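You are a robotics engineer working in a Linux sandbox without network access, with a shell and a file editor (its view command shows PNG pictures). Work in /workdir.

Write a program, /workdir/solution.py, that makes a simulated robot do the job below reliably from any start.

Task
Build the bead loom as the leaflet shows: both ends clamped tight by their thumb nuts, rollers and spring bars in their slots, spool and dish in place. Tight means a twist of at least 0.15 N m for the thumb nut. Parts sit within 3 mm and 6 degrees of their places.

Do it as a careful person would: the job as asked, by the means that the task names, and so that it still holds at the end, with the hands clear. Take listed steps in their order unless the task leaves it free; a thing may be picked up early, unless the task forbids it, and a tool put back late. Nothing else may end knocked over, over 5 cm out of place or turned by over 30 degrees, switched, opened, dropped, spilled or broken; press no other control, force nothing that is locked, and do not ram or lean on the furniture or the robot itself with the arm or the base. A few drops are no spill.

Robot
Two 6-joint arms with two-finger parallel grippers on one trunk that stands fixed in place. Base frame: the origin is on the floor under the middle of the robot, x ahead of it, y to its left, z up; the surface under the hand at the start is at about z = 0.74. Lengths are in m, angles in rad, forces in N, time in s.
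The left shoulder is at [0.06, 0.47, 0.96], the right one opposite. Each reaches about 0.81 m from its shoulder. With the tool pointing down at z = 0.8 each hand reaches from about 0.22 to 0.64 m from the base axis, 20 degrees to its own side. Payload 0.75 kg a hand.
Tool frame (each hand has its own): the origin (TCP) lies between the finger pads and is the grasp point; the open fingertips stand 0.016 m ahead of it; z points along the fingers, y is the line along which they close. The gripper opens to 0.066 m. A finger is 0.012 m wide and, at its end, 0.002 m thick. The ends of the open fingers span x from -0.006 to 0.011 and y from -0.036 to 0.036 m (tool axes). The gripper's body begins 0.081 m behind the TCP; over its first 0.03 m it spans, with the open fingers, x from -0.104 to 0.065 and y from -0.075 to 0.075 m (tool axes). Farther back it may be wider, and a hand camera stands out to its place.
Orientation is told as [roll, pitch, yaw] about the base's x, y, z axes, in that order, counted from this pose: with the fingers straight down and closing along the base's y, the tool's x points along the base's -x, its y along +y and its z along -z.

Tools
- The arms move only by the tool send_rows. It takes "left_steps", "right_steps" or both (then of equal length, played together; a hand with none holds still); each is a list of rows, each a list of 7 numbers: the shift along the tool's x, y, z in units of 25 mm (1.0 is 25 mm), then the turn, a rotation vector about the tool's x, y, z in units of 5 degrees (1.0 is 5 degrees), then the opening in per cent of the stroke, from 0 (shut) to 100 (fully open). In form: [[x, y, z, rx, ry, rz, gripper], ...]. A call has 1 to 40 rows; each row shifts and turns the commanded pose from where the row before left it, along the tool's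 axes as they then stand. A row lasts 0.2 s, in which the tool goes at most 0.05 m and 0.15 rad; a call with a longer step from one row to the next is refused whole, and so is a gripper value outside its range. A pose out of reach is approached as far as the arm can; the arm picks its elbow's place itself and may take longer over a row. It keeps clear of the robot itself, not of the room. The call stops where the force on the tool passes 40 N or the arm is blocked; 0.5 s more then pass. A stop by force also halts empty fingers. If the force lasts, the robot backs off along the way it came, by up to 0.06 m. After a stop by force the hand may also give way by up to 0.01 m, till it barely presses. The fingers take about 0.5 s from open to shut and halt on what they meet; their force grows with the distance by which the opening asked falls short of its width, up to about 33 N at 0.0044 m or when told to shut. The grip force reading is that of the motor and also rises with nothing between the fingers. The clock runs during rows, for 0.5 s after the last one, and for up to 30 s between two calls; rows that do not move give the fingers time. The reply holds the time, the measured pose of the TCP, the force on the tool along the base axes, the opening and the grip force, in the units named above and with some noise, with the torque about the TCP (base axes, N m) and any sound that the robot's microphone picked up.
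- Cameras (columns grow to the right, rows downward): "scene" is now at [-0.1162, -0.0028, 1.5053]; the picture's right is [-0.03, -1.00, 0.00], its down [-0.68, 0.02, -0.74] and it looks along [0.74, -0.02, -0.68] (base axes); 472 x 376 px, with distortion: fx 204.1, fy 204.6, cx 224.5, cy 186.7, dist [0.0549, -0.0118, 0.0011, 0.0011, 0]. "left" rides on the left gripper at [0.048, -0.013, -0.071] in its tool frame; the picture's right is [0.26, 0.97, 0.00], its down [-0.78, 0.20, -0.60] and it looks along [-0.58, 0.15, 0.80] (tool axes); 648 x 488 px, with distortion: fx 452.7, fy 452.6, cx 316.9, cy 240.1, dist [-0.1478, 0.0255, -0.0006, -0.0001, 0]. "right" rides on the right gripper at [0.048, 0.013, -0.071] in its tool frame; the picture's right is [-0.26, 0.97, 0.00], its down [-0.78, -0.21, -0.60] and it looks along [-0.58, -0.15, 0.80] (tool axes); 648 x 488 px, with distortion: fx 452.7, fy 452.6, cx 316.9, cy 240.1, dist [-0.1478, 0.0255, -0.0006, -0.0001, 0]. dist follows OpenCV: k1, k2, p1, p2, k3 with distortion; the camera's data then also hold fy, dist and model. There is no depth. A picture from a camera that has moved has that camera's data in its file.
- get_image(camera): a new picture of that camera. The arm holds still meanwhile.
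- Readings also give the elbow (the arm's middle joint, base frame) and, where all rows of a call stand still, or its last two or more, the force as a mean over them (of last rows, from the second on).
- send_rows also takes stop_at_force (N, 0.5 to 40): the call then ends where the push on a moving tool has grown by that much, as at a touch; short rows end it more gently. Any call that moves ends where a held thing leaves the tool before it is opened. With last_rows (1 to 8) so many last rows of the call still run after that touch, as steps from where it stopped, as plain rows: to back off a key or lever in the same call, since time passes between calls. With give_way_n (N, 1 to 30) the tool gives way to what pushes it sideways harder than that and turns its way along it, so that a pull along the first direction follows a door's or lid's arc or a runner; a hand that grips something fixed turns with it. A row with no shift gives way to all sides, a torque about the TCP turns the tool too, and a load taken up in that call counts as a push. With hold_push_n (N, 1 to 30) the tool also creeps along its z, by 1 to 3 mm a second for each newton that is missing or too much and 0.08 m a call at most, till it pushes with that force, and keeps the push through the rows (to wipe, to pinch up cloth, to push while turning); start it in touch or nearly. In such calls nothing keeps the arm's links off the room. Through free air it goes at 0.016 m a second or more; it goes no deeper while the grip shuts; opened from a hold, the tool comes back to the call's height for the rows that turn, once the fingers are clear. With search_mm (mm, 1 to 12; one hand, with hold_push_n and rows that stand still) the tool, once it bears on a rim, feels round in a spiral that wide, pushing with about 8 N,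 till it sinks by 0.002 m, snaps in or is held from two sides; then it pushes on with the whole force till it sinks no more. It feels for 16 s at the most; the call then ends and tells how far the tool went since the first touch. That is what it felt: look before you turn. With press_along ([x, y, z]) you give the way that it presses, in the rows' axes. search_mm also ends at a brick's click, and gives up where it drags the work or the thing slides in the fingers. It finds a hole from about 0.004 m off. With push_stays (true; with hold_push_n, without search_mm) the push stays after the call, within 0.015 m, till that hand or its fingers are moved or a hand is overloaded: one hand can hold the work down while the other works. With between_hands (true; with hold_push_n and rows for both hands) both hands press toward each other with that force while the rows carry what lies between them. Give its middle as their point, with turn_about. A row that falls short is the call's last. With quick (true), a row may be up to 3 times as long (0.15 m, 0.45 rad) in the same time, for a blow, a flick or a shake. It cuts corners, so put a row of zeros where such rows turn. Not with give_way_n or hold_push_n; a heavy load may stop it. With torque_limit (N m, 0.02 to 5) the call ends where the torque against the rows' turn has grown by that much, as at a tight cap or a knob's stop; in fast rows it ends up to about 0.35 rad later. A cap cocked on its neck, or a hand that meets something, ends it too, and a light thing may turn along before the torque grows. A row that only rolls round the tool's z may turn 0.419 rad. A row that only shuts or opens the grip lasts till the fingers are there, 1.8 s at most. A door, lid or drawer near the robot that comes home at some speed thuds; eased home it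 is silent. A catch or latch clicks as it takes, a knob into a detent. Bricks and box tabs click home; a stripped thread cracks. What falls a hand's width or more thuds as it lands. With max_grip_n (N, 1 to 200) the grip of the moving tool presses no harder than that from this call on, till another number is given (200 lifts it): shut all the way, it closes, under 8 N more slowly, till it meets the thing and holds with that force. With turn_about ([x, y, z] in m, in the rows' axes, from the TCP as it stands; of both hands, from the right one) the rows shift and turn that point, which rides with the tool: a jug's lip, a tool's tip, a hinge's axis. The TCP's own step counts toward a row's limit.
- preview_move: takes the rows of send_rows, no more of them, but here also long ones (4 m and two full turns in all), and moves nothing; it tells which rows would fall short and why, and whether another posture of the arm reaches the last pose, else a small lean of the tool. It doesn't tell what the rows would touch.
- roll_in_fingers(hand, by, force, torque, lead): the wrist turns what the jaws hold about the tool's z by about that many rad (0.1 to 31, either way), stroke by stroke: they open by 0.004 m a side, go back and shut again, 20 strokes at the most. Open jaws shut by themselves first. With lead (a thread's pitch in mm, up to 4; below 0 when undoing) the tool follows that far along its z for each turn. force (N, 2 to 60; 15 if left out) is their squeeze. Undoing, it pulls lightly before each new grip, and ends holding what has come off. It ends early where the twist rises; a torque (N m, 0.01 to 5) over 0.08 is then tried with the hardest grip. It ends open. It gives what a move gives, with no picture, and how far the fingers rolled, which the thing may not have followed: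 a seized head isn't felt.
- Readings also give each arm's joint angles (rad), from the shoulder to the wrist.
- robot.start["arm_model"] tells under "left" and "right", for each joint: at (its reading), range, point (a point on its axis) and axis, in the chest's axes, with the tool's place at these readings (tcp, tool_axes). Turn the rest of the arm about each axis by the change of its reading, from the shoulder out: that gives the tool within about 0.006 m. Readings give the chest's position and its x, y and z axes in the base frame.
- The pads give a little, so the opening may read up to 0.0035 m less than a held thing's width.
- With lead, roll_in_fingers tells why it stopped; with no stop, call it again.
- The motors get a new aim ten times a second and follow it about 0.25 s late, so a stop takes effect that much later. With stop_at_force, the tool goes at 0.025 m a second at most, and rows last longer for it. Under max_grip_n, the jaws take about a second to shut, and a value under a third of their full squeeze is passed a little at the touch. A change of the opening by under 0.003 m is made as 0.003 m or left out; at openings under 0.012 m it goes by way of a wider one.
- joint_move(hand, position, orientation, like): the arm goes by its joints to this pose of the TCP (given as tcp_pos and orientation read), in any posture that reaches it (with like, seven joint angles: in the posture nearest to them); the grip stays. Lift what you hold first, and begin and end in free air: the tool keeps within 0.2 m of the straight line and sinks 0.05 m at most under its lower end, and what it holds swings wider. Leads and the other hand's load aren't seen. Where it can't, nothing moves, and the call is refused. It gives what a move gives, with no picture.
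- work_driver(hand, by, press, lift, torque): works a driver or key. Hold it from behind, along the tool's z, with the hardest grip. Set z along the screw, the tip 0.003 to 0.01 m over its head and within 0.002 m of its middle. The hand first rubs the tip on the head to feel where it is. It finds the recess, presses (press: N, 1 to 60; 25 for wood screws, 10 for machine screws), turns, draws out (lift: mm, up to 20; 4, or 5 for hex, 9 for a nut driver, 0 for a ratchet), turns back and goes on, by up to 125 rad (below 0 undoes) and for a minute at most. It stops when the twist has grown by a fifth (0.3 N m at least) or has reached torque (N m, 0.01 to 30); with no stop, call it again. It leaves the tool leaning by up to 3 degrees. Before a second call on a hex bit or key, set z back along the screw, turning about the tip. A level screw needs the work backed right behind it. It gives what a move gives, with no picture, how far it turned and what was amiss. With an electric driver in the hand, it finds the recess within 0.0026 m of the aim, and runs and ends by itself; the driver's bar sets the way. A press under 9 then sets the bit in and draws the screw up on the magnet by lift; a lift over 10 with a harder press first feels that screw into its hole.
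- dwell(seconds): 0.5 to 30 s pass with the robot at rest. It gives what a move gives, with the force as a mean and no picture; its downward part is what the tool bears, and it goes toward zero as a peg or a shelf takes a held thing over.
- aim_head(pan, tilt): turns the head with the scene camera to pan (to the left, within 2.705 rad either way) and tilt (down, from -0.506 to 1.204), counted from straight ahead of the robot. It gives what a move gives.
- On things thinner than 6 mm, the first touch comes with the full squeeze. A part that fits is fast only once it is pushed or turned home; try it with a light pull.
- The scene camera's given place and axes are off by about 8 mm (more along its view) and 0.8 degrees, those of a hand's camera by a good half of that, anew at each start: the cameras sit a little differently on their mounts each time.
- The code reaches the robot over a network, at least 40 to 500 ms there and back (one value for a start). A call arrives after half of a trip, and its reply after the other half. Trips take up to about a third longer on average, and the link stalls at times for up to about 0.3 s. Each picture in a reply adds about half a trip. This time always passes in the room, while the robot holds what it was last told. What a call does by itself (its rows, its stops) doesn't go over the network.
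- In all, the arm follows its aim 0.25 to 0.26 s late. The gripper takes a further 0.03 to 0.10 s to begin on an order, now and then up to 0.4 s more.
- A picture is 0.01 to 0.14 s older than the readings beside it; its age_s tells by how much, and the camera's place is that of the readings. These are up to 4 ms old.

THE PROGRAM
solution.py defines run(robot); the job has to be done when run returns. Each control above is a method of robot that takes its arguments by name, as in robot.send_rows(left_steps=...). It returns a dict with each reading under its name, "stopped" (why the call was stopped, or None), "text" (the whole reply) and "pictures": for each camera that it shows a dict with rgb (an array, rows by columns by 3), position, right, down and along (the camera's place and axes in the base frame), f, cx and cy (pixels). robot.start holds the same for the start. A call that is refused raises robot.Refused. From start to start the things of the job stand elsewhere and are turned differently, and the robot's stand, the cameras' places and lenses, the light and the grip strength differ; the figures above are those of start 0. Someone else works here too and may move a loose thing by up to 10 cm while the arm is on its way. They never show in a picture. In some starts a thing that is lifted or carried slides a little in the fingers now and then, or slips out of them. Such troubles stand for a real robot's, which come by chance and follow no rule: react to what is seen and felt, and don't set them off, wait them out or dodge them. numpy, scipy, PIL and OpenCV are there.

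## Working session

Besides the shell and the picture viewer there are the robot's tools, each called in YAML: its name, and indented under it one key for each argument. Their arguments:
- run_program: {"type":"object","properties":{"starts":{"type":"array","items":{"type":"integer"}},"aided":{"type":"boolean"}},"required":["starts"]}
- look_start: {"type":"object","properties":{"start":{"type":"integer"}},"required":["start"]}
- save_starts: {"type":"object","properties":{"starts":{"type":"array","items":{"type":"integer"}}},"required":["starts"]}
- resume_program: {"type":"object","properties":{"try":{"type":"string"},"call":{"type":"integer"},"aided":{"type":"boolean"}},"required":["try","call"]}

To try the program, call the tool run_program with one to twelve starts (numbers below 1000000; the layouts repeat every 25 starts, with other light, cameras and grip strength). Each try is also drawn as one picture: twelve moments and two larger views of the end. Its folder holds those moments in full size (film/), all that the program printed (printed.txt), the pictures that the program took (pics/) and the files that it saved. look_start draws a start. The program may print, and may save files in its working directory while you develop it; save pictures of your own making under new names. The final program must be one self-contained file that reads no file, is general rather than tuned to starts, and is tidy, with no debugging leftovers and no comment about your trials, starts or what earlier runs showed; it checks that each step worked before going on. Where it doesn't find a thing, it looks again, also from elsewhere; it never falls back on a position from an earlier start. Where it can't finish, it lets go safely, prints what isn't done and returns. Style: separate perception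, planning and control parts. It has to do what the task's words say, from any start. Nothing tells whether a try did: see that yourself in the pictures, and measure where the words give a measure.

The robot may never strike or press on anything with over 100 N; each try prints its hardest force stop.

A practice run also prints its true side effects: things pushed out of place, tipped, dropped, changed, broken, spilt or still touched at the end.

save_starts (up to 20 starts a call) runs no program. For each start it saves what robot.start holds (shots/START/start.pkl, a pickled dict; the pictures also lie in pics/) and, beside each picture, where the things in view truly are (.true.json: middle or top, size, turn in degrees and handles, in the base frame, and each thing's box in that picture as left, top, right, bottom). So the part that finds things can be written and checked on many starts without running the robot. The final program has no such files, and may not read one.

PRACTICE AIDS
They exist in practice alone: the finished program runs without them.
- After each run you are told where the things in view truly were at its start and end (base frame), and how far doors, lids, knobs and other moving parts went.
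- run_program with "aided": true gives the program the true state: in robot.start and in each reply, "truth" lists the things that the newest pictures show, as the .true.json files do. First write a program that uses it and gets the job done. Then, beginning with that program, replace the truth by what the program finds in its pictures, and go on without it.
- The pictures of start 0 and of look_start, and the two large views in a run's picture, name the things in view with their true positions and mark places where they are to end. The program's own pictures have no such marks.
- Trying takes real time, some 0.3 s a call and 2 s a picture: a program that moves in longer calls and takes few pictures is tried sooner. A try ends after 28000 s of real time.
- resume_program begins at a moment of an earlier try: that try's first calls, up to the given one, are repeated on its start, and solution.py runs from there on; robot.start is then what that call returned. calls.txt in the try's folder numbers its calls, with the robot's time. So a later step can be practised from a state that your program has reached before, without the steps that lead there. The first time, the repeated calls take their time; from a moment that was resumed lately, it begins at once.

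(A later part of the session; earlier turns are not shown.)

```bash
cd /workdir; cat src/5_control.py; cat dev/mk.py; cat dev/m7.py
```

```text
# ---------------------------------------------------------------------------------------------
# Control: one soft arm with its gripper and camera
# ---------------------------------------------------------------------------------------------

class Arm:
    """Moves by joint angles, aiming ahead of them by the sag and friction that it keeps learning."""

    REVERSAL = np.array([1.5, 4, 4, 1.5, 1.5, 1.5]) * 1e-3
    TOUCH = 12.0

    def __init__(self, robot, hand):
        self.robot, self.hand, self.kinematics = robot, hand, Kinematics(hand)
        self.side = np.sign(self.kinematics.shoulder[1])
        self.opening, self.held, self.hold = FULL_OPENING, None, None
        self.read(robot.start)
        self.view = View(robot.start["pictures"][hand])
        self.told_mount = inverse(self.kinematics.forward(self.joints)) @ self.view.told
        self.calibration = Calibration(hand, self.told_mount)
        self.tints, self.mounts = [], []
        self.heading, self.driven = np.ones(6), np.zeros(6, bool)
        self.biases = {way: np.zeros(6) for way in (1, -1)}
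        self.aim = self.sent = self.joints

    @property
    def tool(self):
        return self.calibration.tool(self.joints)

    def read(self, reply):
        self.reply, self.width = reply, reply[f"{self.hand}_gripper_width"]
        rotation = Rotation.from_euler("xyz", reply[f"{self.hand}_orientation"]).as_matrix() @ TOOL_DOWN
        self.joints = self.kinematics.solve(pose(rotation, reply[f"{self.hand}_tcp_pos"]))
        if self.held:
            self.held.frame = self.tool @ self.hold

    def look(self):
        view = self.view = View(self.robot.get_image(camera=self.hand)["pictures"][self.hand])
        view.hand, view.joints = self.hand, self.kinematics.solve(view.told @ inverse(self.told_mount))
        if len(self.mounts) < 3 and self.width > FULL_OPENING - MM:
            mount = find_mount(view, self.told_mount)
            if mount is not None:
                self.mounts.append(offset(self.told_mount, mount))
                self.calibration.remount(nudge(self.told_mount, np.median(self.mounts, 0)))
        view.place(self.calibration, fingers(self.width))
        if len(self.tints) < 7:
            self.tints.append(view.table_tint())
        view.tint = np.median(self.tints, 0)
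        return view

    def lead(self, joints):
        """How far the aim has to be ahead of the joints for them to get there."""
        reach = Kinematics.UPPER * np.sin(joints[1]) + Kinematics.FORE * np.sin(joints[1] + joints[2])
        sag, friction = np.array([0, -36 * reach, -9, 0, 0, 0]), np.array([2.8, 4.5 + 18 * reach, 6, 2.8, 2.8, 2.8])
        learnt = sum((1 + way * self.heading) / 2 * bias for way, bias in self.biases.items())
        return (sag + self.heading * friction) * 1e-3 + learnt

    def learn(self, goal, gain=0.5):
        error = np.clip(goal - self.joints, -0.015, 0.015)
        for way, bias in self.biases.items():
            bias[:] = np.clip(bias + gain * error * (self.heading != -way) * self.driven, -0.03, 0.03)

    def row(self, step=np.eye(4)):
        return np.r_[step[:3, 3] / 0.025, turn_vector(step) / (5 * DEG), 100 * self.opening / FULL_OPENING].tolist()

    def rows_to(self, aims, pace, pivot=(0, 0, 0)):
        """Evenly paced rows along these aims, for a pivot that rides with the tool."""
        aims = np.vstack([self.sent, aims])
        poses = [self.kinematics.forward(aim) @ shift(*pivot) for aim in aims]
        steps = np.array([offset(*pair) for pair in zip(poses, poses[1:])])
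        lengths = np.max([np.linalg.norm(steps[:, :3], axis=1) / pace, np.linalg.norm(steps[:, 3:], axis=1) / 0.12,
                          np.abs(np.diff(aims, axis=0)).max(1) / 0.14], 0)
        marks, rows, last = np.r_[0, np.cumsum(lengths + 1e-6)], [], poses[0]
        for mark in np.linspace(0, marks[-1], int(marks[-1]) + 2)[1:]:
            following = self.kinematics.forward([np.interp(mark, marks, column) for column in aims.T])
            rows.append(self.row(inverse(last) @ following @ shift(*pivot)))
            last = following @ shift(*pivot)
        self.sent = aims[-1]
        return rows

    def send(self, rows, **options):
        for first in range(0, len(rows), 40):
            self.read(self.robot.send_rows(**{f"{self.hand}_steps": rows[first:first + 40]}, **options))
            if self.reply["stopped"]:
                self.lose_track()
                raise Setback(f"the {self.hand} arm was stopped: {self.reply['stopped']}")

    def follow(self, legs, pace=0.03, gain=0.5):
        """Goes along legs, each a list of postures, with a short rest between them."""
        rows, expected = [], self.joints
        for leg in legs:
            aims, self.driven = [], np.zeros(6, bool)
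            for goal in leg:
                step = goal - expected
                driven = np.abs(step) > np.where(np.sign(step) == self.heading, 4e-4, self.REVERSAL)
                self.heading = np.where(driven, np.sign(step), self.heading)
                self.aim = np.where(driven, goal + self.lead(goal), self.aim)
                expected, self.driven = np.where(driven, goal, expected), self.driven | driven
                aims.append(self.aim)
            rows += self.rows_to(aims, pace) + [self.row()]
        self.send(rows[:-1])
        self.learn(legs[-1][-1], gain)

    def line(self, start, end):
        count = int(np.linalg.norm(offset(start, end) * [1, 1, 1, 0.2, 0.2, 0.2]) / 0.015) + 1
        postures = self.calibration.joints(np.array([between(start, end, share / count) for share in range(1, count + 1)]))
        return np.clip(postures, LOWEST - [0, 0, 0.25, 0.4, 0.15, 0.15], HIGHEST + [0, 0.014, 0.1, 0.4, 0.07, 0.15])

    def go(self, *tools, pace=0.02, gain=0.5):
        """Takes the tool through these poses in straight lines."""
        self.follow([self.line(*pair) for pair in zip((self.tool,) + tools, tools)], pace, gain)

    def miss(self, tool):
        return np.linalg.norm(offset(self.tool, tool) * [1, 1, 0.5, 0.05, 0.05, 0.05])

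    def settle(self, tool, tolerance, tries=3):
        for _ in range(tries):
            self.go(tool, pace=0.012)
            if self.miss(tool) < tolerance:
                break

    def descend(self, tool):
        """Goes the last stretch along the fingers in short steps, and feels after each for a touch."""
        depth = (inverse(self.tool) @ tool)[2, 3]
        for rest in [*np.linspace(depth, 5 * MM, int(depth / 0.016) + 2)[1:], 0, 0, 0]:
            self.go(tool @ shift(0, 0, -rest), pace=0.012)
            if self.reply[f"{self.hand}_ft_force"][2] > self.TOUCH or not rest and self.miss(tool) < 1.6 * MM:
                break
        if self.tool[2, 3] > tool[2, 3] + 6 * MM:
            raise Setback("the fingers came down on something")

    def grip(self, opening):
        self.opening = opening
        self.send([self.row()], max_grip_n=200)

    def grips(self, kind):
        return -4.5 * MM < self.width - WIDTHS[kind] < 2 * MM

    def ratchet(self, tool, strokes, slowness, opening):
        """Turns what stands between the pads clockwise; gives the twist that the last stroke met.
        The strokes shake the joints loose, so the aim makes no allowance for their friction."""
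        goal = self.calibration.joints(tool @ shift(*PADS) @ spin(SWING * Z) @ shift(*-PADS))
        self.heading, self.driven, self.opening = np.zeros(6), np.arange(6) < 5, opening
        self.aim = goal + self.lead(goal)
        rows = self.rows_to([self.aim], 0.012, PADS)
        for self.opening, angle, count in ((opening, -2 * SWING, 2), (0.0, 2 * SWING, 2 * slowness)) * strokes:
            rows += [self.row()] + [self.row(spin(angle / count * Z))] * count + [self.row()]
        self.send(rows, max_grip_n=28, turn_about=PADS.tolist())
        self.learn(goal, 0.3)
        return self.reply[f"{self.hand}_moment"][2]

    def relax(self):
        """Takes the aim back to where the arm is, so that it presses on nothing."""
        self.heading = np.zeros(6)
        self.aim = self.joints + self.lead(self.joints)
        self.send(self.rows_to([self.aim], 0.012))

    def lose_track(self):
        """After a call that moved the aim by itself, takes it to be near the arm."""
        self.biases = {way: np.zeros(6) for way in (1, -1)}
        self.aim = self.sent = self.joints + self.lead(self.joints)

    def regain_track(self):
        """In free air, sets the aim outright."""
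        self.lose_track()
        tool = self.kinematics.forward(self.aim)
        angles = Rotation.from_matrix(tool[:3, :3] @ TOOL_DOWN).as_euler("xyz")
        self.read(self.robot.joint_move(hand=self.hand, position=tool[:3, 3].tolist(), orientation=angles.tolist(),
                                        like=list(self.reply[f"{self.hand}_joint angles"])))
"""mk.py MAIN [TRY CALL]: builds solution.py with hooks"""
import sys,glob,pickle,base64
s=''.join(open(f).read() for f in sorted(glob.glob('/workdir/src/*.py')))
if len(sys.argv)>1:
    s+=open('/workdir/dev/hooks.py').read()
    ck=None
    if len(sys.argv)>2:
        n=int(sys.argv[3]);ck=(n,base64.b64encode(pickle.load(open(glob.glob(f'/workdir/runs/{sys.argv[2]}*')[0]+'/log.pkl','rb'))[1][n]).decode())
    s+='\nRESUME=%r\n'%(ck,)+open(sys.argv[1]).read()
open('/workdir/solution.py','w').write(s);compile(s,'solution.py','exec')
PATIENCE=4
_run=run;_B=Builder.__init__
def run(robot):
    robot=Spy(robot)
    if RESUME:
        b=restore(robot,*RESUME);b.robot=robot
        Builder.__init__=lambda s,r:s.__dict__.update(b.__dict__)
    try: _run(robot);say('finished',echo=True)
    except Exception: say(traceback.format_exc()[-500:],echo=True)
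    dump()
```

```bash
cd /workdir; python dev/mk.py dev/m7.py; cat runs/041_start221/printed.txt; cat dev/hooks.py
```

```text
setback: the dish doesn't go in
setback: the dish doesn't go in
setback: the dish doesn't go in


# ---- development hooks ----
import pickle,base64,zlib,time,traceback
np.set_printoptions(precision=2,suppress=True,linewidth=200)
LOG=[];STATE={'n':0,'t':0,'txt':[]}
def say(*a,echo=False):
    s='%d %.0fs '%(STATE['n'],STATE['t'])+' '.join(str(x) for x in a);STATE['txt'].append(s)
    if echo: print(s)
class Spy:
    def __init__(s,robot): s.__dict__['r']=robot
    def __getattr__(s,k):
        v=getattr(s.r,k)
        if not callable(v) or k=='Refused': return v
        def f(**kw):
            STATE['n']+=1;r=v(**kw);STATE['t']=r.get('t',STATE['t'])
            if k=='get_image': STATE['pic']=STATE['n']
            elif k!='send_rows' or r.get('stopped') or r.get('sound') or 'sound' in r['text']: say(k,{a:b for a,b in kw.items() if 'steps' not in a and a not in('like','position','orientation')},'stopped:',r.get('stopped'),'' if k=='joint_move' else [l for l in r['text'].split('\n') if not l.startswith(('left_','right_','chest','head','t:'))])
            for l in r.get('text','').split('\n'):
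                if ('leant' in l or 'hardest' in l or 'struck' in l or 'bump' in l) and l not in STATE.setdefault('seen',set()): STATE['seen'].add(l);say('CONTACT',l[:160])
            return r
        return f
LOOMS={'loom'+''.join(map(str,s)):draw_loom(s) for s in[(),(0,),(1,),(0,1)]}
def kind_of(sh): return [k for k,v in {**SHAPES,**LOOMS}.items() if v is sh][0]
def wrap_(cls,name,after=None,before=None):
    f=getattr(cls,name)
    def g(self,*a,**k):
        if before: before(self,*a,**k)
        r=f(self,*a,**k)
        if after: after(self,r,*a,**k)
        return r
    setattr(cls,name,g)
U6=np.r_[[MM]*3,[DEG]*3]
def _look(arm,v): v.no=STATE['pic'];v.width=arm.width
wrap_(Arm,'look',_look)
def _match(f,m,g,*a,**k):
    v=f.view;held=f.mask is v.covered
    LOG.append(dict(tag='fit',no=v.no,hand=v.hand,kind=kind_of(f.shape),camera=v.camera,tool=v.tool,joints=v.joints,width=v.width,tint=v.tint,guess=g.frame,spread=g.spread,axes=g.axes,frame=m.frame,merit=m.merit,held=held,blockers=[(kind_of(s),T) for s,T in f.blockers[:len(f.blockers)-held]]))
    say('  fit',v.no,kind_of(f.shape),'held'*held,'m%.2f e%.2f p%.2f s%.2f'%(m.merit,m.edges,m.paint,m.sight),g.axes.T@offset(g.frame,m.frame)/U6)
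wrap_(Fitter,'match',_match)
def _follow(arm,r,legs,*a,**k):
    g=legs[-1][-1];T=arm.calibration.tool(g)
    LOG.append(dict(tag='go',n=STATE['n'],hand=arm.hand,goal=g,q=arm.joints,aim=arm.aim,heading=arm.heading,force=arm.reply[arm.hand+'_ft_force'],t=STATE['t']))
    say('  go',arm.hand[0],arm.tool[:3,3]*1e3,'err',offset(T,arm.tool)/U6,'F',arm.reply[arm.hand+'_ft_force'],'w%.1f'%(arm.width*1e3))
wrap_(Arm,'follow',_follow)
wrap_(Arm,'grip',lambda arm,r,o:say('  grip %.1f -> %.1f'%(o*1e3,arm.width*1e3),arm.reply[arm.hand+'_gripper_force'],arm.tool[:3,3]*1e3))
wrap_(Arm,'ratchet',lambda arm,r,*a:say('  ratchet',a[1:],'twist',r,'w%.1f'%(arm.width*1e3),arm.reply[arm.hand+'_gripper_force'],arm.tool[:3,3]*1e3))
_cal=calibrate
def calibrate(c,S):
    e=_cal(c,S);say('  cal',e.round(1));return e
def _desc(x):
    if isinstance(x,(Thing,Seat)): return '%s%s'%(x.kind,(x.frame[:3,3]*1e3).round(1))
    if isinstance(x,Arm): return x.hand
    if isinstance(x,Move): return '%s %s->%s cost %.1f lean %.0f'%(x.arm.hand,_desc(x.thing),_desc(x.seat),x.cost,np.degrees(np.arcsin(x.grip.local[0,2])))
    return ''
for _n in('take','lift','release','bring','insert','slide_board','carry_out','tighten','search','inspect','recover','confirm'):
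    if hasattr(Builder,_n): wrap_(Builder,_n,before=(lambda n:lambda b,*a,**k:say(n.upper(),*map(_desc,a)))(_n))
wrap_(Builder,'advance',before=lambda b:checkpoint(b))
def print(*a,_p=print):
    if a[0]=='setback:': say('SETBACK',*a[1:]);_p(STATE['txt'][-1][:110])
    else: _p(*a)
def checkpoint(b):
    def enc(o):
        if isinstance(o,Shape): return kind_of(o)
        if isinstance(o,Spy): return 'robot'
        if isinstance(o,View): return 'view:'+o.hand
    import io;f=io.BytesIO();p=pickle.Pickler(f);p.persistent_id=lambda o:enc(o) or ('class:'+o.__name__ if isinstance(o,type) and globals().get(o.__name__) is o and o.__name__ in OWN else None);p.dump(b)
    STATE.setdefault('ck',{})[STATE['n']]=zlib.compress(f.getvalue());say('CHECKPOINT')
OWN=('Builder','Arm','World','Thing','Seat','Clutter','Calibration','Kinematics','Sighting','Grip','Move')
def restore(robot,n,data):
    import io;u=pickle.Unpickler(io.BytesIO(zlib.decompress(base64.b64decode(data))))
    u.persistent_load=lambda k:robot if k=='robot' else None if k.startswith('view:') else globals()[k[6:]] if k.startswith('class:') else {**SHAPES,**LOOMS}[k]
    STATE['n']=n;b=u.load()
    for t in b.world.things+sum(b.world.lost,[]): t.__dict__.setdefault('goes',0)
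    if 'patch' in globals(): patch(b)
    return b
def dump():
    open('log.txt','w').write('\n'.join(STATE['txt'])+'\n');pickle.dump((LOG,STATE.get('ck',{})),open('log.pkl','wb'))
def _unm(w,r,v,t): say('  unmoved',t.kind,r)
wrap_(World,'unmoved',_unm)
```

run_program:
  starts: [221,217]

```text
start 221: the program ran to its end; ended at 1050 s after 544 calls; force stops 0; side effects: none; picture: runs/044_start221/film.png
truly, at the start (base frame, m): bead loom board middle [0.462, 0.04, 0.763], turned 173.0 degrees; bead loom end middle [0.42, 0.304, 0.771], turned 126.0 degrees; warp roller middle [0.618, 0.321, 0.756], turned -90.0 degrees; spring bar middle [0.617, 0.283, 0.755], turned -90.0 degrees; bead loom end middle [0.431, -0.187, 0.771], turned 41.0 degrees; warp roller middle [0.617, 0.245, 0.756], turned -90.0 degrees; spring bar middle [0.617, 0.207, 0.755], turned -90.0 degrees; bead dish middle [0.577, -0.094, 0.751], turned -104.0 degrees; warp spool middle [0.645, -0.132, 0.757], turned -134.0 degrees; thumb nut middle [0.588, -0.193, 0.747], turned -45.0 degrees; thumb nut middle [0.522, -0.322, 0.747], turned -172.0 degrees; roller rest middle [0.617, 0.263, 0.752], turned -90.0 degrees
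truly, at the end (base frame, m): bead loom board middle [0.386, 0.049, 0.763], turned -138.0 degrees; bead loom end middle [0.311, -0.02, 0.791], turned -138.0 degrees; warp roller middle [0.492, 0.146, 0.79], turned -137.0 degrees; spring bar middle [0.469, 0.124, 0.816], turned -137.0 degrees; bead loom end middle [0.461, 0.118, 0.791], turned 43.0 degrees; warp roller middle [0.279, -0.049, 0.79], turned -138.0 degrees; spring bar middle [0.304, -0.028, 0.816], turned -138.0 degrees; bead dish middle [0.369, 0.068, 0.764], turned -51.0 degrees; warp spool middle [0.41, 0.022, 0.777], turned -91.0 degrees; thumb nut middle [0.433, 0.092, 0.777], turned -56.0 degrees; thumb nut middle [0.339, 0.006, 0.777], turned -176.0 degrees; roller rest middle [0.614, 0.264, 0.752], turned -89.0 degrees
544 1050s finished

start 217: the program ran to its end; ended at 1076 s after 559 calls; force stops 0; side effects: none; picture: runs/044_start217/film.png
truly, at the start (base frame, m): bead loom board middle [0.48, 0.07, 0.763], turned -2.0 degrees; bead loom end middle [0.32, 0.225, 0.771], turned 39.0 degrees; warp roller middle [0.551, 0.305, 0.756], turned -65.0 degrees; spring bar middle [0.566, 0.271, 0.755], turned -65.0 degrees; bead loom end middle [0.458, -0.12, 0.771], turned 176.0 degrees; warp roller middle [0.582, 0.236, 0.756], turned -65.0 degrees; spring bar middle [0.598, 0.202, 0.755], turned -65.0 degrees; bead dish middle [0.626, -0.334, 0.751], turned -149.0 degrees; warp spool middle [0.502, -0.211, 0.757], turned 1.0 degrees; thumb nut middle [0.566, -0.169, 0.747], turned -97.0 degrees; thumb nut middle [0.452, -0.252, 0.747], turned 134.0 degrees; roller rest middle [0.575, 0.253, 0.752], turned -65.0 degrees; bead loom leaflet middle [0.775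, 0.101, 0.873], turned -88.0 degrees
truly, at the end (base frame, m): bead loom board middle [0.36, 0.123, 0.763], turned -58.0 degrees; bead loom end middle [0.306, 0.21, 0.791], turned 122.0 degrees; warp roller middle [0.283, 0.245, 0.79], turned -58.0 degrees; spring bar middle [0.3, 0.218, 0.816], turned -58.0 degrees; bead loom end middle [0.415, 0.037, 0.791], turned -58.0 degrees; warp roller middle [0.437, 0.002, 0.79], turned -58.0 degrees; spring bar middle [0.42, 0.029, 0.816], turned -58.0 degrees; bead dish middle [0.338, 0.11, 0.764], turned -111.0 degrees; warp spool middle [0.391, 0.143, 0.777], turned -77.0 degrees; thumb nut middle [0.394, 0.069, 0.777], turned -143.0 degrees; thumb nut middle [0.326, 0.177, 0.777], turned 42.0 degrees; roller rest middle [0.575, 0.254, 0.752], turned -65.0 degrees
559 1076s finished
```

```bash
cd /workdir; grep -h "CONTACT\|SETBACK" runs/044_*/log.txt | head; grep -n "INSERT.*dish" -A14 runs/044_start221/log.txt | cut -c1-200 | tail -40
```

```text
702:524 1015s INSERT right dish[370.8  70.3 752.6] 
703-525 1017s   go r [369.83  70.91 792.74] err [-1.22  0.33 -0.13 -0.1  -0.02  0.1 ] F [10.4, 15.7, -4.2] w48.8
704-526 1018s   go r [369.46  71.2  793.16] err [-1.58  0.62  0.29  0.06  0.19  0.17] F [9.3, 13.9, -4.4] w48.8
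705-527 1020s   go r [370.31  70.43 783.83] err [-0.74 -0.14 -0.33 -0.06  0.07 -0.  ] F [-1.5, -3.4, 5.2] w48.8
706-528 1021s   go r [370.62  70.33 782.03] err [-0.43 -0.24  4.66 -0.   -0.04 -0.05] F [-6.3, -9.9, 12.0] w48.8
707-528 1021s RELEASE right dish[370.4  70.1 753.7]
708-530 1024s   grip 61.8 -> 61.9 0.0 [370.1   69.96 782.2 ]
709-531 1026s   go r [371.    56.51 819.1 ] err [ 0.15 -0.49  0.85  0.01 -0.02  0.03] F [8.5, 12.2, -3.8] w61.9
710-531 1026s CONFIRM right dish[370.8  70.3 752.6]
711-532 1028s   go r [373.16  12.33 837.94] err [-0.05 -1.83 -2.7  -0.27  0.46 -0.03] F [-4.8, -6.8, 2.1] w65.8
712-533 1028s   fit 533 loom01  m0.82 e0.82 p0.70 s0.23 [ 0.04 -0.18 -0.1   0.14 -0.33 -0.07]
713-533 1028s   fit 533 dish  m0.89 e0.89 p0.80 s0.81 [ 0.02 -0.65  1.05 -0.3   0.22 -0.  ]
714-533 1028s INSPECT
715-534 1031s   go r [343.96 -47.23 930.6 ] err [ 1.56 -0.22  1.97  0.12 -0.06 -0.18] F [0.9, 1.7, -3.9] w65.8
716-535 1031s   fit 535 loom01  m0.84 e0.84 p0.74 s0.49 [-0.31 -0.5   0.21  0.09 -0.2   0.16]
```

```bash
cd /workdir; cat src/2_models.py
```

```text
# ---------------------------------------------------------------------------------------------
# Models: drawings of the parts and of the gripper
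# ---------------------------------------------------------------------------------------------

OUT, IN, UP, DOWN = (1, 0), (-1, 0), (0, 1), (0, -1)
RACK_SLOTS = (-57, -19, 19, 57)


class Shape:
    """Edges to match in pictures, convex solids that hide and collide, and their paint."""

    def __init__(self, spacing):
        self.spacing = spacing
        self.edges, self.limbs, self.corners, self.planes, self.paints = [], [], [], [], []

    def steps(self, length, least=1):
        count = max(least, round(abs(length) / self.spacing))
        return (np.arange(count) + 0.5) / count

    def edge(self, start, end, first, second):
        """A straight edge between two faces with these normals."""
        start, end = np.array(start, float), np.array(end, float)
        for share in self.steps(np.linalg.norm(end - start)):
            self.edges.append(np.r_[(start + share * (end - start)) * MM, unit(end - start), first, second])

    def ring(self, radius, height, first, second, centre=(0, 0)):
        """A round edge; the normals of its faces are given as (outward, upward)."""
        for angle in 2 * np.pi * self.steps(2 * np.pi * radius, 12):
            out = np.array([np.cos(angle), np.sin(angle), 0])
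            self.edges.append(np.r_[(np.r_[centre, height] + radius * out) * MM, np.cross(Z, out),
                                    first[0] * out + first[1] * Z, second[0] * out + second[1] * Z])

    def solid(self, paint, points):
        hull = ConvexHull(np.array(points, float) * MM)
        self.corners.append(hull.points[hull.vertices])
        self.planes.append(np.unique(hull.equations.round(6), axis=0))
        self.paints.append(paint)

    def box(self, paint, xs, ys, zs):
        self.solid(paint, list(itertools.product(xs, ys, zs)))

    def cylinder(self, paint, radius, low, high, centre=(0, 0), outline=1.0):
        """An upright cylinder; outline is the density of the samples on its sides."""
        self.solid(paint, [(centre[0] + radius * np.cos(a), centre[1] + radius * np.sin(a), z)
                           for a in np.arange(16) * np.pi / 8 for z in (low, high)])
        for share in self.steps(outline * (high - low)) if outline else ():
            self.limbs.append(np.r_[centre, low + share * (high - low), radius] * MM)

    def slab(self, paint, half_x, half_y, height, corner, lower_edges=True):
        self.box(paint, (-half_x, half_x), (-half_y, half_y), (0, height - 1.2))
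        for side in (1, -1):
            for z, normal in [(height, Z), (0, -Z)][:1 + lower_edges]:
                x, y = half_x - corner, half_y - corner
                self.edge((-x, side * half_y, z), (x, side * half_y, z), side * Y, normal)
                self.edge((side * half_x, -y, z), (side * half_x, y, z), side * X, normal)

    def cheeks(self, paint, posts, foot, inner, outer):
        """Two slotted walls. Each post is (left, right, top, height of the floor to its right)."""
        bevel, profile = 1.9, [(posts[0][0], foot)]
        pieces = []
        for (left, right, top, floor), following in zip(posts, posts[1:] + [None]):
            cap = [(left, top - bevel), (left + bevel, top), (right - bevel, top), (right, top - bevel)]
            profile += cap + [(right, floor)]
            pieces.append(cap + [(left, foot - 1), (right, foot - 1)])
            if following and following[0] > right:
                profile.append((following[0], floor))
                pieces.append(list(itertools.product((right, following[0]), (foot - 1, floor))))
        profile = np.array([p for p, before in zip(profile, [None] + profile) if p != before])
        along = unit(np.diff(profile, axis=0))
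        normals = np.c_[-along[:, 1], 0 * along[:, 0], along[:, 0]]
        for side in (1, -1):
            for y, facing in ((side * outer, side * Y), (side * inner, -side * Y)):
                for start, end, normal in zip(profile, profile[1:], normals):
                    self.edge((start[0], y, start[1]), (end[0], y, end[1]), normal, facing)
            for (x, z), first, second in zip(profile[1:], normals, normals[1:]):
                self.edge((x, side * outer, z), (x, side * inner, z), first, second)
            self.edge((posts[0][0], side * inner, foot), (posts[-1][1], side * inner, foot), -side * Y, -side * Y)
            for piece in pieces:
                self.solid(paint, [(x, side * y, z) for x, z in piece for y in (inner, outer)])

    def add(self, other, frame):
        """Takes in a finished upright drawing at this pose."""
        edges = other.edges.reshape(-1, 4, 3) @ frame[:3, :3].T
        edges[:, 0] += frame[:3, 3]
        self.edges += list(edges.reshape(-1, 12))
        self.limbs += list(np.c_[carry(frame, other.limbs[:, :3]), other.limbs[:, 3]])
        for paint, corners in zip(other.paints, other.corners):
            self.solid(paint, carry(frame, corners) / MM)

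    def finish(self, rotation=np.eye(3)):
        """Closes the drawing and turns it as a whole."""
        self.axis = rotation @ Z
        self.edges = (np.reshape(self.edges, (-1, 4, 3)) @ rotation.T).reshape(-1, 12)
        self.limbs = np.reshape(self.limbs, (-1, 4)) @ pose(rotation).T
        self.corners = [corners @ rotation.T for corners in self.corners]
        most = max(len(planes) for planes in self.planes)
        self.planes = np.array([np.resize(planes, (most, 4)) for planes in self.planes]) @ pose(rotation).T
        self.hull = np.vstack(self.corners)
        self.middle = (self.hull.min(0) + self.hull.max(0)) / 2
        self.radius = np.linalg.norm(self.hull - self.middle, axis=1).max()
        self.sample_skin()
        self.probes = np.vstack([self.hull, self.edges[::2, :3], self.skin[:120]])
        return self

    def sample_skin(self, count=400):
        triangles, paints = [], []
        for corners, paint in zip(self.corners, self.paints):
            faces = corners[ConvexHull(corners).simplices]
            triangles += list(faces)
            paints += [paint] * len(faces)
        triangles, chance = np.array(triangles), np.random.default_rng(0)
        normals = np.cross(triangles[:, 1] - triangles[:, 0], triangles[:, 2] - triangles[:, 0])
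        areas = np.linalg.norm(normals, axis=1)
        picks = chance.choice(len(areas), count, p=areas / areas.sum())
        points = (chance.dirichlet([1, 1, 1], count)[:, :, None] * triangles[picks]).sum(1)
        outside = self.gap(points) > -0.1 * MM
        self.skin, self.skin_normals = points[outside], unit(normals[picks][outside])
        self.skin_paints = np.array(paints)[picks][outside]

    def gap(self, points):
        """A lower bound on the distance of each point from the solids; negative inside."""
        return (np.tensordot(points, self.planes[..., :3], (-1, -1)) + self.planes[..., 3]).max(-1).min(-1)

    def hides(self, points, eye, grown=-0.2 * MM):
        near = np.tensordot(points, self.planes[..., :3], (-1, -1)) + self.planes[..., 3] - grown
        far = self.planes[..., :3] @ eye + self.planes[..., 3] - grown
        crossing = near / (near - far + 1e-15)
        enters = np.where((near > 0) & (far <= 0), crossing, 0).max(-1)
        leaves = np.where((near <= 0) & (far > 0), crossing, 1).min(-1)
        return ((enters < leaves) & ~((near > 0) & (far > 0)).any(-1)).any(-1)

    def contour(self, eye):
        """Points and directions of the edges that can be seen from eye."""
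        points, along, first, second = np.split(self.edges, 4, axis=1)
        sight = unit(eye - points)
        facing = np.maximum((sight * first).sum(1), (sight * second).sum(1)) > 0.02
        points, along = [points[facing]], [along[facing]]
        centres, radii = self.limbs[:, :3], self.limbs[:, 3:]
        across = np.cross(self.axis, eye - centres)
        cosine = radii / (np.linalg.norm(across, axis=1, keepdims=True) + 1e-9)
        across, sine = unit(across), np.sqrt(np.maximum(0, 1 - cosine ** 2))
        for side in (1, -1):
            rim = centres + radii * (cosine * np.cross(across, self.axis) + side * sine * across)
            points.append(rim[cosine[:, 0] < 1])
            along.append(np.tile(self.axis, (len(points[-1]), 1)))
        points, along = np.vstack(points), np.vstack(along)
        free = ~self.hides(points, eye)
        return points[free], along[free]


def draw_board():
    shape = Shape(5.0)
    shape.slab("walnut", 168, 60, 20, 8, lower_edges=False)
    pins = [((64, 0), 42.2, "brass"), ((-64, 0), 42.2, "brass"), ((124, 0), 28.9, "brass"),
            ((-124, 0), 28.9, "brass"), ((0, 36), 46.2, "brass")]
    for centre, top, paint in pins:
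        shape.cylinder(paint, 2.75, 20, top - 0.5, centre, outline=2)
        shape.ring(2.1, top, UP, UP, centre)
        shape.ring(2.75, 20, OUT, OUT, centre)
    shape.ring(25.3, 19, IN, IN, (0, -26))
    return shape.finish()


def draw_end():
    shape = Shape(3.0)
    shape.slab("beech", 56, 28.95, 9.5, 3)
    for x in (-38, 22):
        shape.ring(3.2, 8.5, IN, UP, (x, 0))
    posts = [(-1.75, 6.65, 62.7, 52.65), (13.5, 26, 62.7, 37.6), (26, 37.7, 39.5, 25.5), (46.6, 55.1, 39.5, 9.5)]
    shape.cheeks("beech", posts, 9.5, 21.15, 28.8)
    return shape.finish()


def draw_rack():
    shape = Shape(4.0)
    shape.slab("card", 78, 34, 6, 4, lower_edges=False)
    posts = []
    for x in RACK_SLOTS:
        posts += [(x - 19, x - 4.5, 24, 12), (x + 4.5, x + 19, 24, 22.1 if x < RACK_SLOTS[-1] else 6)]
    shape.cheeks("card", posts, 6, 21.05, 28.85)
    return shape.finish()


def draw_nut():
    shape = Shape(1.5)
    shape.cylinder("brass", 12.7, 5.6, 13.4)
    shape.cylinder("brass", 8, 0, 5.6, outline=0)
    shape.ring(12.35, 14, OUT, UP)
    shape.ring(12.7, 5.6, OUT, DOWN)
    shape.ring(3.28, 14, IN, UP)
    shape.ring(3.28, 0, IN, DOWN)
    shape.ring(7.7, 0, DOWN, DOWN)
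    return shape.finish()


def draw_spool():
    shape = Shape(1.5)
    shape.cylinder("yarn", 13.4, 3, 31)
    for side in (1, -1):
        shape.cylinder("beech", 14, 17 + 14 * side, 17 + 16.3 * side)
        shape.ring(14, 17 + 16.3 * side, OUT, (0, side))
        shape.ring(14, 17 + 14.2 * side, OUT, OUT)
        shape.ring(13.5, 17 + 12.3 * side, OUT, OUT)
        shape.ring(3.3, 17 + 16.2 * side, IN, (0, side))
    return shape.finish()


def draw_dish():
    shape = Shape(2.5)
    shape.cylinder("china", 24.9, 0, 21.4)
    shape.ring(25, 21.4, OUT, UP)
    shape.ring(21.8, 22, IN, UP)
    shape.ring(24.9, 0.6, OUT, DOWN)
    return shape.finish()


def draw_rod(paint, body, shoulder, neck, knob, end):
    """A roller or a spring bar along x: a body, two necks and two knobs, with bevelled edges."""
    shape, bevel, start = Shape(1.5), 1.5, 29.9
    shape.cylinder(paint, body, -shoulder + bevel, shoulder - bevel)
    for side in (1, -1):
        shape.cylinder(paint, neck, side * shoulder, side * start)
        shape.cylinder(paint, knob, side * (start + bevel), side * (end - bevel))
        for radius, face, way in ((body, shoulder, 1), (knob, start, -1), (knob, end, 1)):
            slope = (0.7, 0.7 * side * way)
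            shape.ring(radius, side * (face - way * bevel), OUT, slope)
            shape.ring(radius - bevel, side * face, slope, (0, side * way))
    return shape.finish(turn(np.pi / 2 * Y))


def finger_section(side, opening, depth):
    """The four corners of a finger at that depth behind its tip."""
    xs = (8.7 + 0.204 * depth, -1.1 - 0.363 * depth)
    ys = (0.102 * depth - 0.15, 2.15 + 0.426 * depth)
    return [np.array([x, side * (opening / 2 + y), 16 - depth]) for x in xs for y in ys]


@functools.lru_cache(None)
def draw_fingers(opening):
    """The fingers in the tool's frame."""
    shape = Shape(1.5)
    for side in (1, -1):
        section = functools.partial(finger_section, side, opening)
        shape.solid("black", section(0) + section(54))
        knuckle = [(x, side * (opening / 2 + y), z) for x in (-26, 27) for y in (7, 27) for z in (-50, -80)]
        shape.solid("black", section(54) + knuckle)
        shape.edge(section(0)[0], section(0)[2], -side * Y, -side * Y)
        shape.edge(section(0)[2], section(40)[2], -side * Y, -side * Y)
        shape.edge(section(0)[1], section(25)[1], X, X)
    return shape.finish()


def fingers(width):
    return draw_fingers(round(width / MM))


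def draw_housing():
    shape = Shape(1.0)
    shape.box("black", (-32, 32), (-76, 76), (-125, -79))
    shape.box("black", (30, 66), (-26, 26), (-100, -64))
    shape.box("black", (-105, -30), (-26, 26), (-160, -92))
    shape.box("black", (-30, 30), (-35, 35), (-230, -125))
    return shape.finish()


SHAPES = {"board": draw_board(), "end": draw_end(), "rack": draw_rack(), "nut": draw_nut(),
          "spool": draw_spool(), "dish": draw_dish(),
          "roller": draw_rod("teal", 7.95, 20.35, 4, 8.9, 38.9),
          "bar": draw_rod("steel", 5.55, 19.9, 3, 5.45, 34.95)}
HOUSING = draw_housing()
RODS, ROUND = ("roller", "bar"), ("nut", "spool", "dish")
PARTS = {"end": 2, "nut": 2, "roller": 2, "bar": 2, "dish": 1, "spool": 1}
FULL_OPENING = 0.066

# The ways in which each kind can lie on something level.
HEADINGS = [spin(angle * DEG * Z) for angle in range(0, 360, 30)]
ON_SIDE = [heading @ spin(np.pi / 2 * Y) for heading in HEADINGS]
UPRIGHT, UPSIDE_DOWN = np.eye(4), spin(np.pi * Y)
END_TILTS = [spin(tilt * DEG) for tilt in (0 * Y, 90 * Y, 141.5 * Y, 180 * Y, 90 * X, -90 * X)]
LIES = {"end": [heading @ tilt for tilt in END_TILTS for heading in HEADINGS],
        "roller": HEADINGS[:6], "bar": HEADINGS[:6], "spool": [UPRIGHT] + ON_SIDE[:6],
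        "nut": [UPRIGHT, UPSIDE_DOWN] + ON_SIDE, "dish": [UPRIGHT, UPSIDE_DOWN] + ON_SIDE}

# The poses that a fit may mistake for the right one.
MIX_UPS = {"board": [spin(np.pi * Z)], "end": [spin(np.pi * Z)], "rack": [shift(x * MM, 0, 0) for x in (-76, -38, 38, 76)]}


def end_place(side):
    """Where an end sits on the board, on side 0 or 1."""
    return spin(side * np.pi * Z) @ shift(102 * MM, 0, 20 * MM)


@functools.lru_cache(None)
def draw_loom(sides):
    """The board with its ends mounted on these sides."""
    shape = Shape(5.0)
    shape.add(SHAPES["board"], np.eye(4))
    for side in sides:
        shape.add(SHAPES["end"], end_place(side))
    return shape.finish()


class Thing:
    """A thing, resting with its origin at a known height; seat is set while it sits on another.
    A nut keeps count of the goes at tightening it, and once it is down, the twists that they have met."""

    def __init__(self, kind, frame, height):
        self.kind, self.shape, self.frame, self.height = kind, SHAPES[kind], frame, height
        self.seat, self.twists, self.goes, self.moves = None, [], 0, 0

    @property
    def tight(self):
        """The twist reads coarsely, and the less of it the fingers pass on, the more strokes it takes."""
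        return len(self.twists) >= np.interp(np.median(self.twists or 0), (0.08, 0.11, 0.16, 0.25), (100, 36, 24, 10))

    @property
    def placed(self):
        return bool(self.seat) and self.seat.host.kind != "rack"

    @property
    def middle(self):
        return carry(self.frame, self.shape.middle)


class Seat:
    """A part's place on its host, or with no host on the table. A part that is lowered onto it meets
    its rim at the height entry, and comes to rest at the height floor. Below the height guided it
    slides home by itself."""

    def __init__(self, kind, host, frame, entry, floor=0.0, guided=0.0):
        self.kind, self.host, self.local = kind, host, frame
        self.entry, self.floor, self.guided = entry, floor, guided

    @property
    def frame(self):
        return self.host.frame @ self.local if self.host else self.local


def seats_on(host):
    """The places that a board or an end offers."""
    if host.kind == "end":
        return [Seat("roller", host, level(42.15 * MM, 0, 29.5 * MM, np.pi / 2), 17 * MM),
                Seat("bar", host, level(10.1 * MM, 0, 55.65 * MM, np.pi / 2), 10 * MM)]
    seats = [Seat("dish", host, shift(0, -26 * MM, 13 * MM), 7 * MM),
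             Seat("spool", host, shift(0, 36 * MM, 20 * MM), 26.2 * MM, guided=18 * MM)]
    for side in (0, 1):
        seats += [Seat("end", host, end_place(side), 22.2 * MM),
                  Seat("nut", host, end_place(side) @ shift(-38 * MM, 0, 9.5 * MM), 12.7 * MM, 6 * MM)]
    return seats
```

```bash
cd /workdir/runs/041_start221; wc -l calls.txt; tail -n +500 calls.txt | cut -c1-120 | grep -v send_rows | head -120; ls pics | tail -80 | tr '\n' ' '; cat /workdir/dev/multi.py
```

```text
887 calls.txt
506 1054.9 s get_image
509 1059.8 s get_image
520 1073.5 s get_image
522 1076.8 s get_image
525 1080.1 s get_image
531 1093.3 s get_image
534 1099.0 s get_image
557 1138.4 s get_image
560 1143.7 s get_image
584 1181.3 s get_image
587 1184.7 s get_image
612 1224.1 s joint_move
614 1228.5 s get_image
616 1230.1 s get_image
624 1239.9 s get_image
627 1243.0 s get_image
634 1255.0 s get_image
637 1259.3 s get_image
662 1298.7 s get_image
665 1302.3 s get_image
690 1342.1 s get_image
693 1346.5 s get_image
717 1387.2 s joint_move
719 1391.9 s get_image
721 1393.5 s get_image
730 1404.7 s get_image
733 1408.1 s get_image
740 1421.8 s get_image
743 1426.1 s get_image
767 1463.1 s get_image
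770 1467.3 s get_image
796 1511.8 s get_image
799 1516.0 s get_image
826 1559.0 s joint_move
828 1563.4 s get_image
830 1565.0 s get_image
839 1575.0 s get_image
843 1579.2 s get_image
849 1590.4 s get_image
852 1595.7 s get_image
876 1634.0 s get_image
878 1636.3 s get_image
881 1643.0 s get_image
883 1645.2 s get_image
885 1650.3 s get_image
574_right.json 574_right.png 576_right.json 576_right.png 579_right.json 579_right.png 585_right.json 585_right.png 589_right.json 589_right.png 612_right.json 612_right.png 615_right.json 615_right.png 640_right.json 640_right.png 643_right.json 643_right.png 671_right.json 671_right.png 673_right.json 673_right.png 681_right.json 681_right.png 684_right.json 684_right.png 691_right.json 691_right.png 694_right.json 694_right.png 720_right.json 720_right.png 723_right.json 723_right.png 748_right.json 748_right.png 751_right.json 751_right.png 778_right.json 778_right.png 780_right.json 780_right.png 789_right.json 789_right.png 792_right.json 792_right.png 799_right.json 799_right.png 803_right.json 803_right.png 827_right.json 827_right.png 830_right.json 830_right.png 857_right.json 857_right.png 860_right.json 860_right.png 889_right.json 889_right.png 891_right.json 891_right.png 900_right.json 900_right.png 904_right.json 904_right.png 911_right.json 911_right.png 914_right.json 914_right.png 938_right.json 938_right.png 940_right.json 940_right.png 943_left.json 943_left.png 945_left.json 945_left.png 947_left.json 947_left.png """multi.py TRY:no TRY:no ...: overlays from several runs"""
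from show import *
ims=[];lab=[];sc=1
for a in sys.argv[1:]:
    if a[0]=='x': sc=float(a[1:]);continue
    t,ns=a.split(':');d,L=loadrun(t)
    for no in map(int,ns.split(',')):
        E=[e for e in L if e['tag']=='fit' and e['no']==no];v=getview(d,no,E[0] if E else None);im=np.uint8(np.clip(cv2.resize(v.image,None,fx=sc,fy=sc,interpolation=cv2.INTER_CUBIC),0,255))
        for e in sorted(E,key=lambda e:e['merit']):
            if e['merit']>.45 or e['merit']==max(x['merit'] for x in E if x['kind']==e['kind']):
                v.camera=e['camera'];drawfit(v,SHAPES[e['kind']],e['frame'],im,sc,(0,255,0) if e['merit']>GOOD[e['kind']] else (255,0,0),fitter_of(v,e))
        ims.append(im);lab.append(f'{t}:{no}')
n=len(ims);cols=1 if n==1 else 2 if n<=4 else 3 if n<=9 else 4
montage(ims,cols,labels=lab,scale=min(1,2100/(cols*ims[0].shape[1])))
```

```bash
cd /workdir/runs/041_start221; ls pics/*.png | tail -48 | tr '\n' ' '; python - <<'E'
import cv2,numpy as np,glob
fs=sorted(glob.glob('pics/*.png'))
sel=[f for f in fs if int(f.split('/')[1][:3]) in (574,576,579,585,589,612,615,640,643,671,673,681,684,691,694,720,904,911,914,938)]
ims=[cv2.resize(cv2.imread(f),None,fx=.65,fy=.65) for f in sel]
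for im,f in zip(ims,sel): cv2.putText(im,f[5:8],(5,25),0,.9,(0,0,255),2)
while len(ims)%5: ims.append(ims[0]*0)
cv2.imwrite('/tmp/m.png',np.vstack([np.hstack(ims[i:i+5]) for i in range(0,len(ims),5)]))
E
```

```text
pics/531_left.png pics/542_left.png pics/545_right.png pics/547_right.png pics/549_right.png pics/552_right.png pics/560_right.png pics/563_right.png pics/574_right.png pics/576_right.png pics/579_right.png pics/585_right.png pics/589_right.png pics/612_right.png pics/615_right.png pics/640_right.png pics/643_right.png pics/671_right.png pics/673_right.png pics/681_right.png pics/684_right.png pics/691_right.png pics/694_right.png pics/720_right.png pics/723_right.png pics/748_right.png pics/751_right.png pics/778_right.png pics/780_right.png pics/789_right.png pics/792_right.png pics/799_right.png pics/803_right.png pics/827_right.png pics/830_right.png pics/857_right.png pics/860_right.png pics/889_right.png pics/891_right.png pics/900_right.png pics/904_right.png pics/911_right.png pics/914_right.png pics/938_right.png pics/940_right.png pics/943_left.png pics/945_left.png pics/947_left.png 
```

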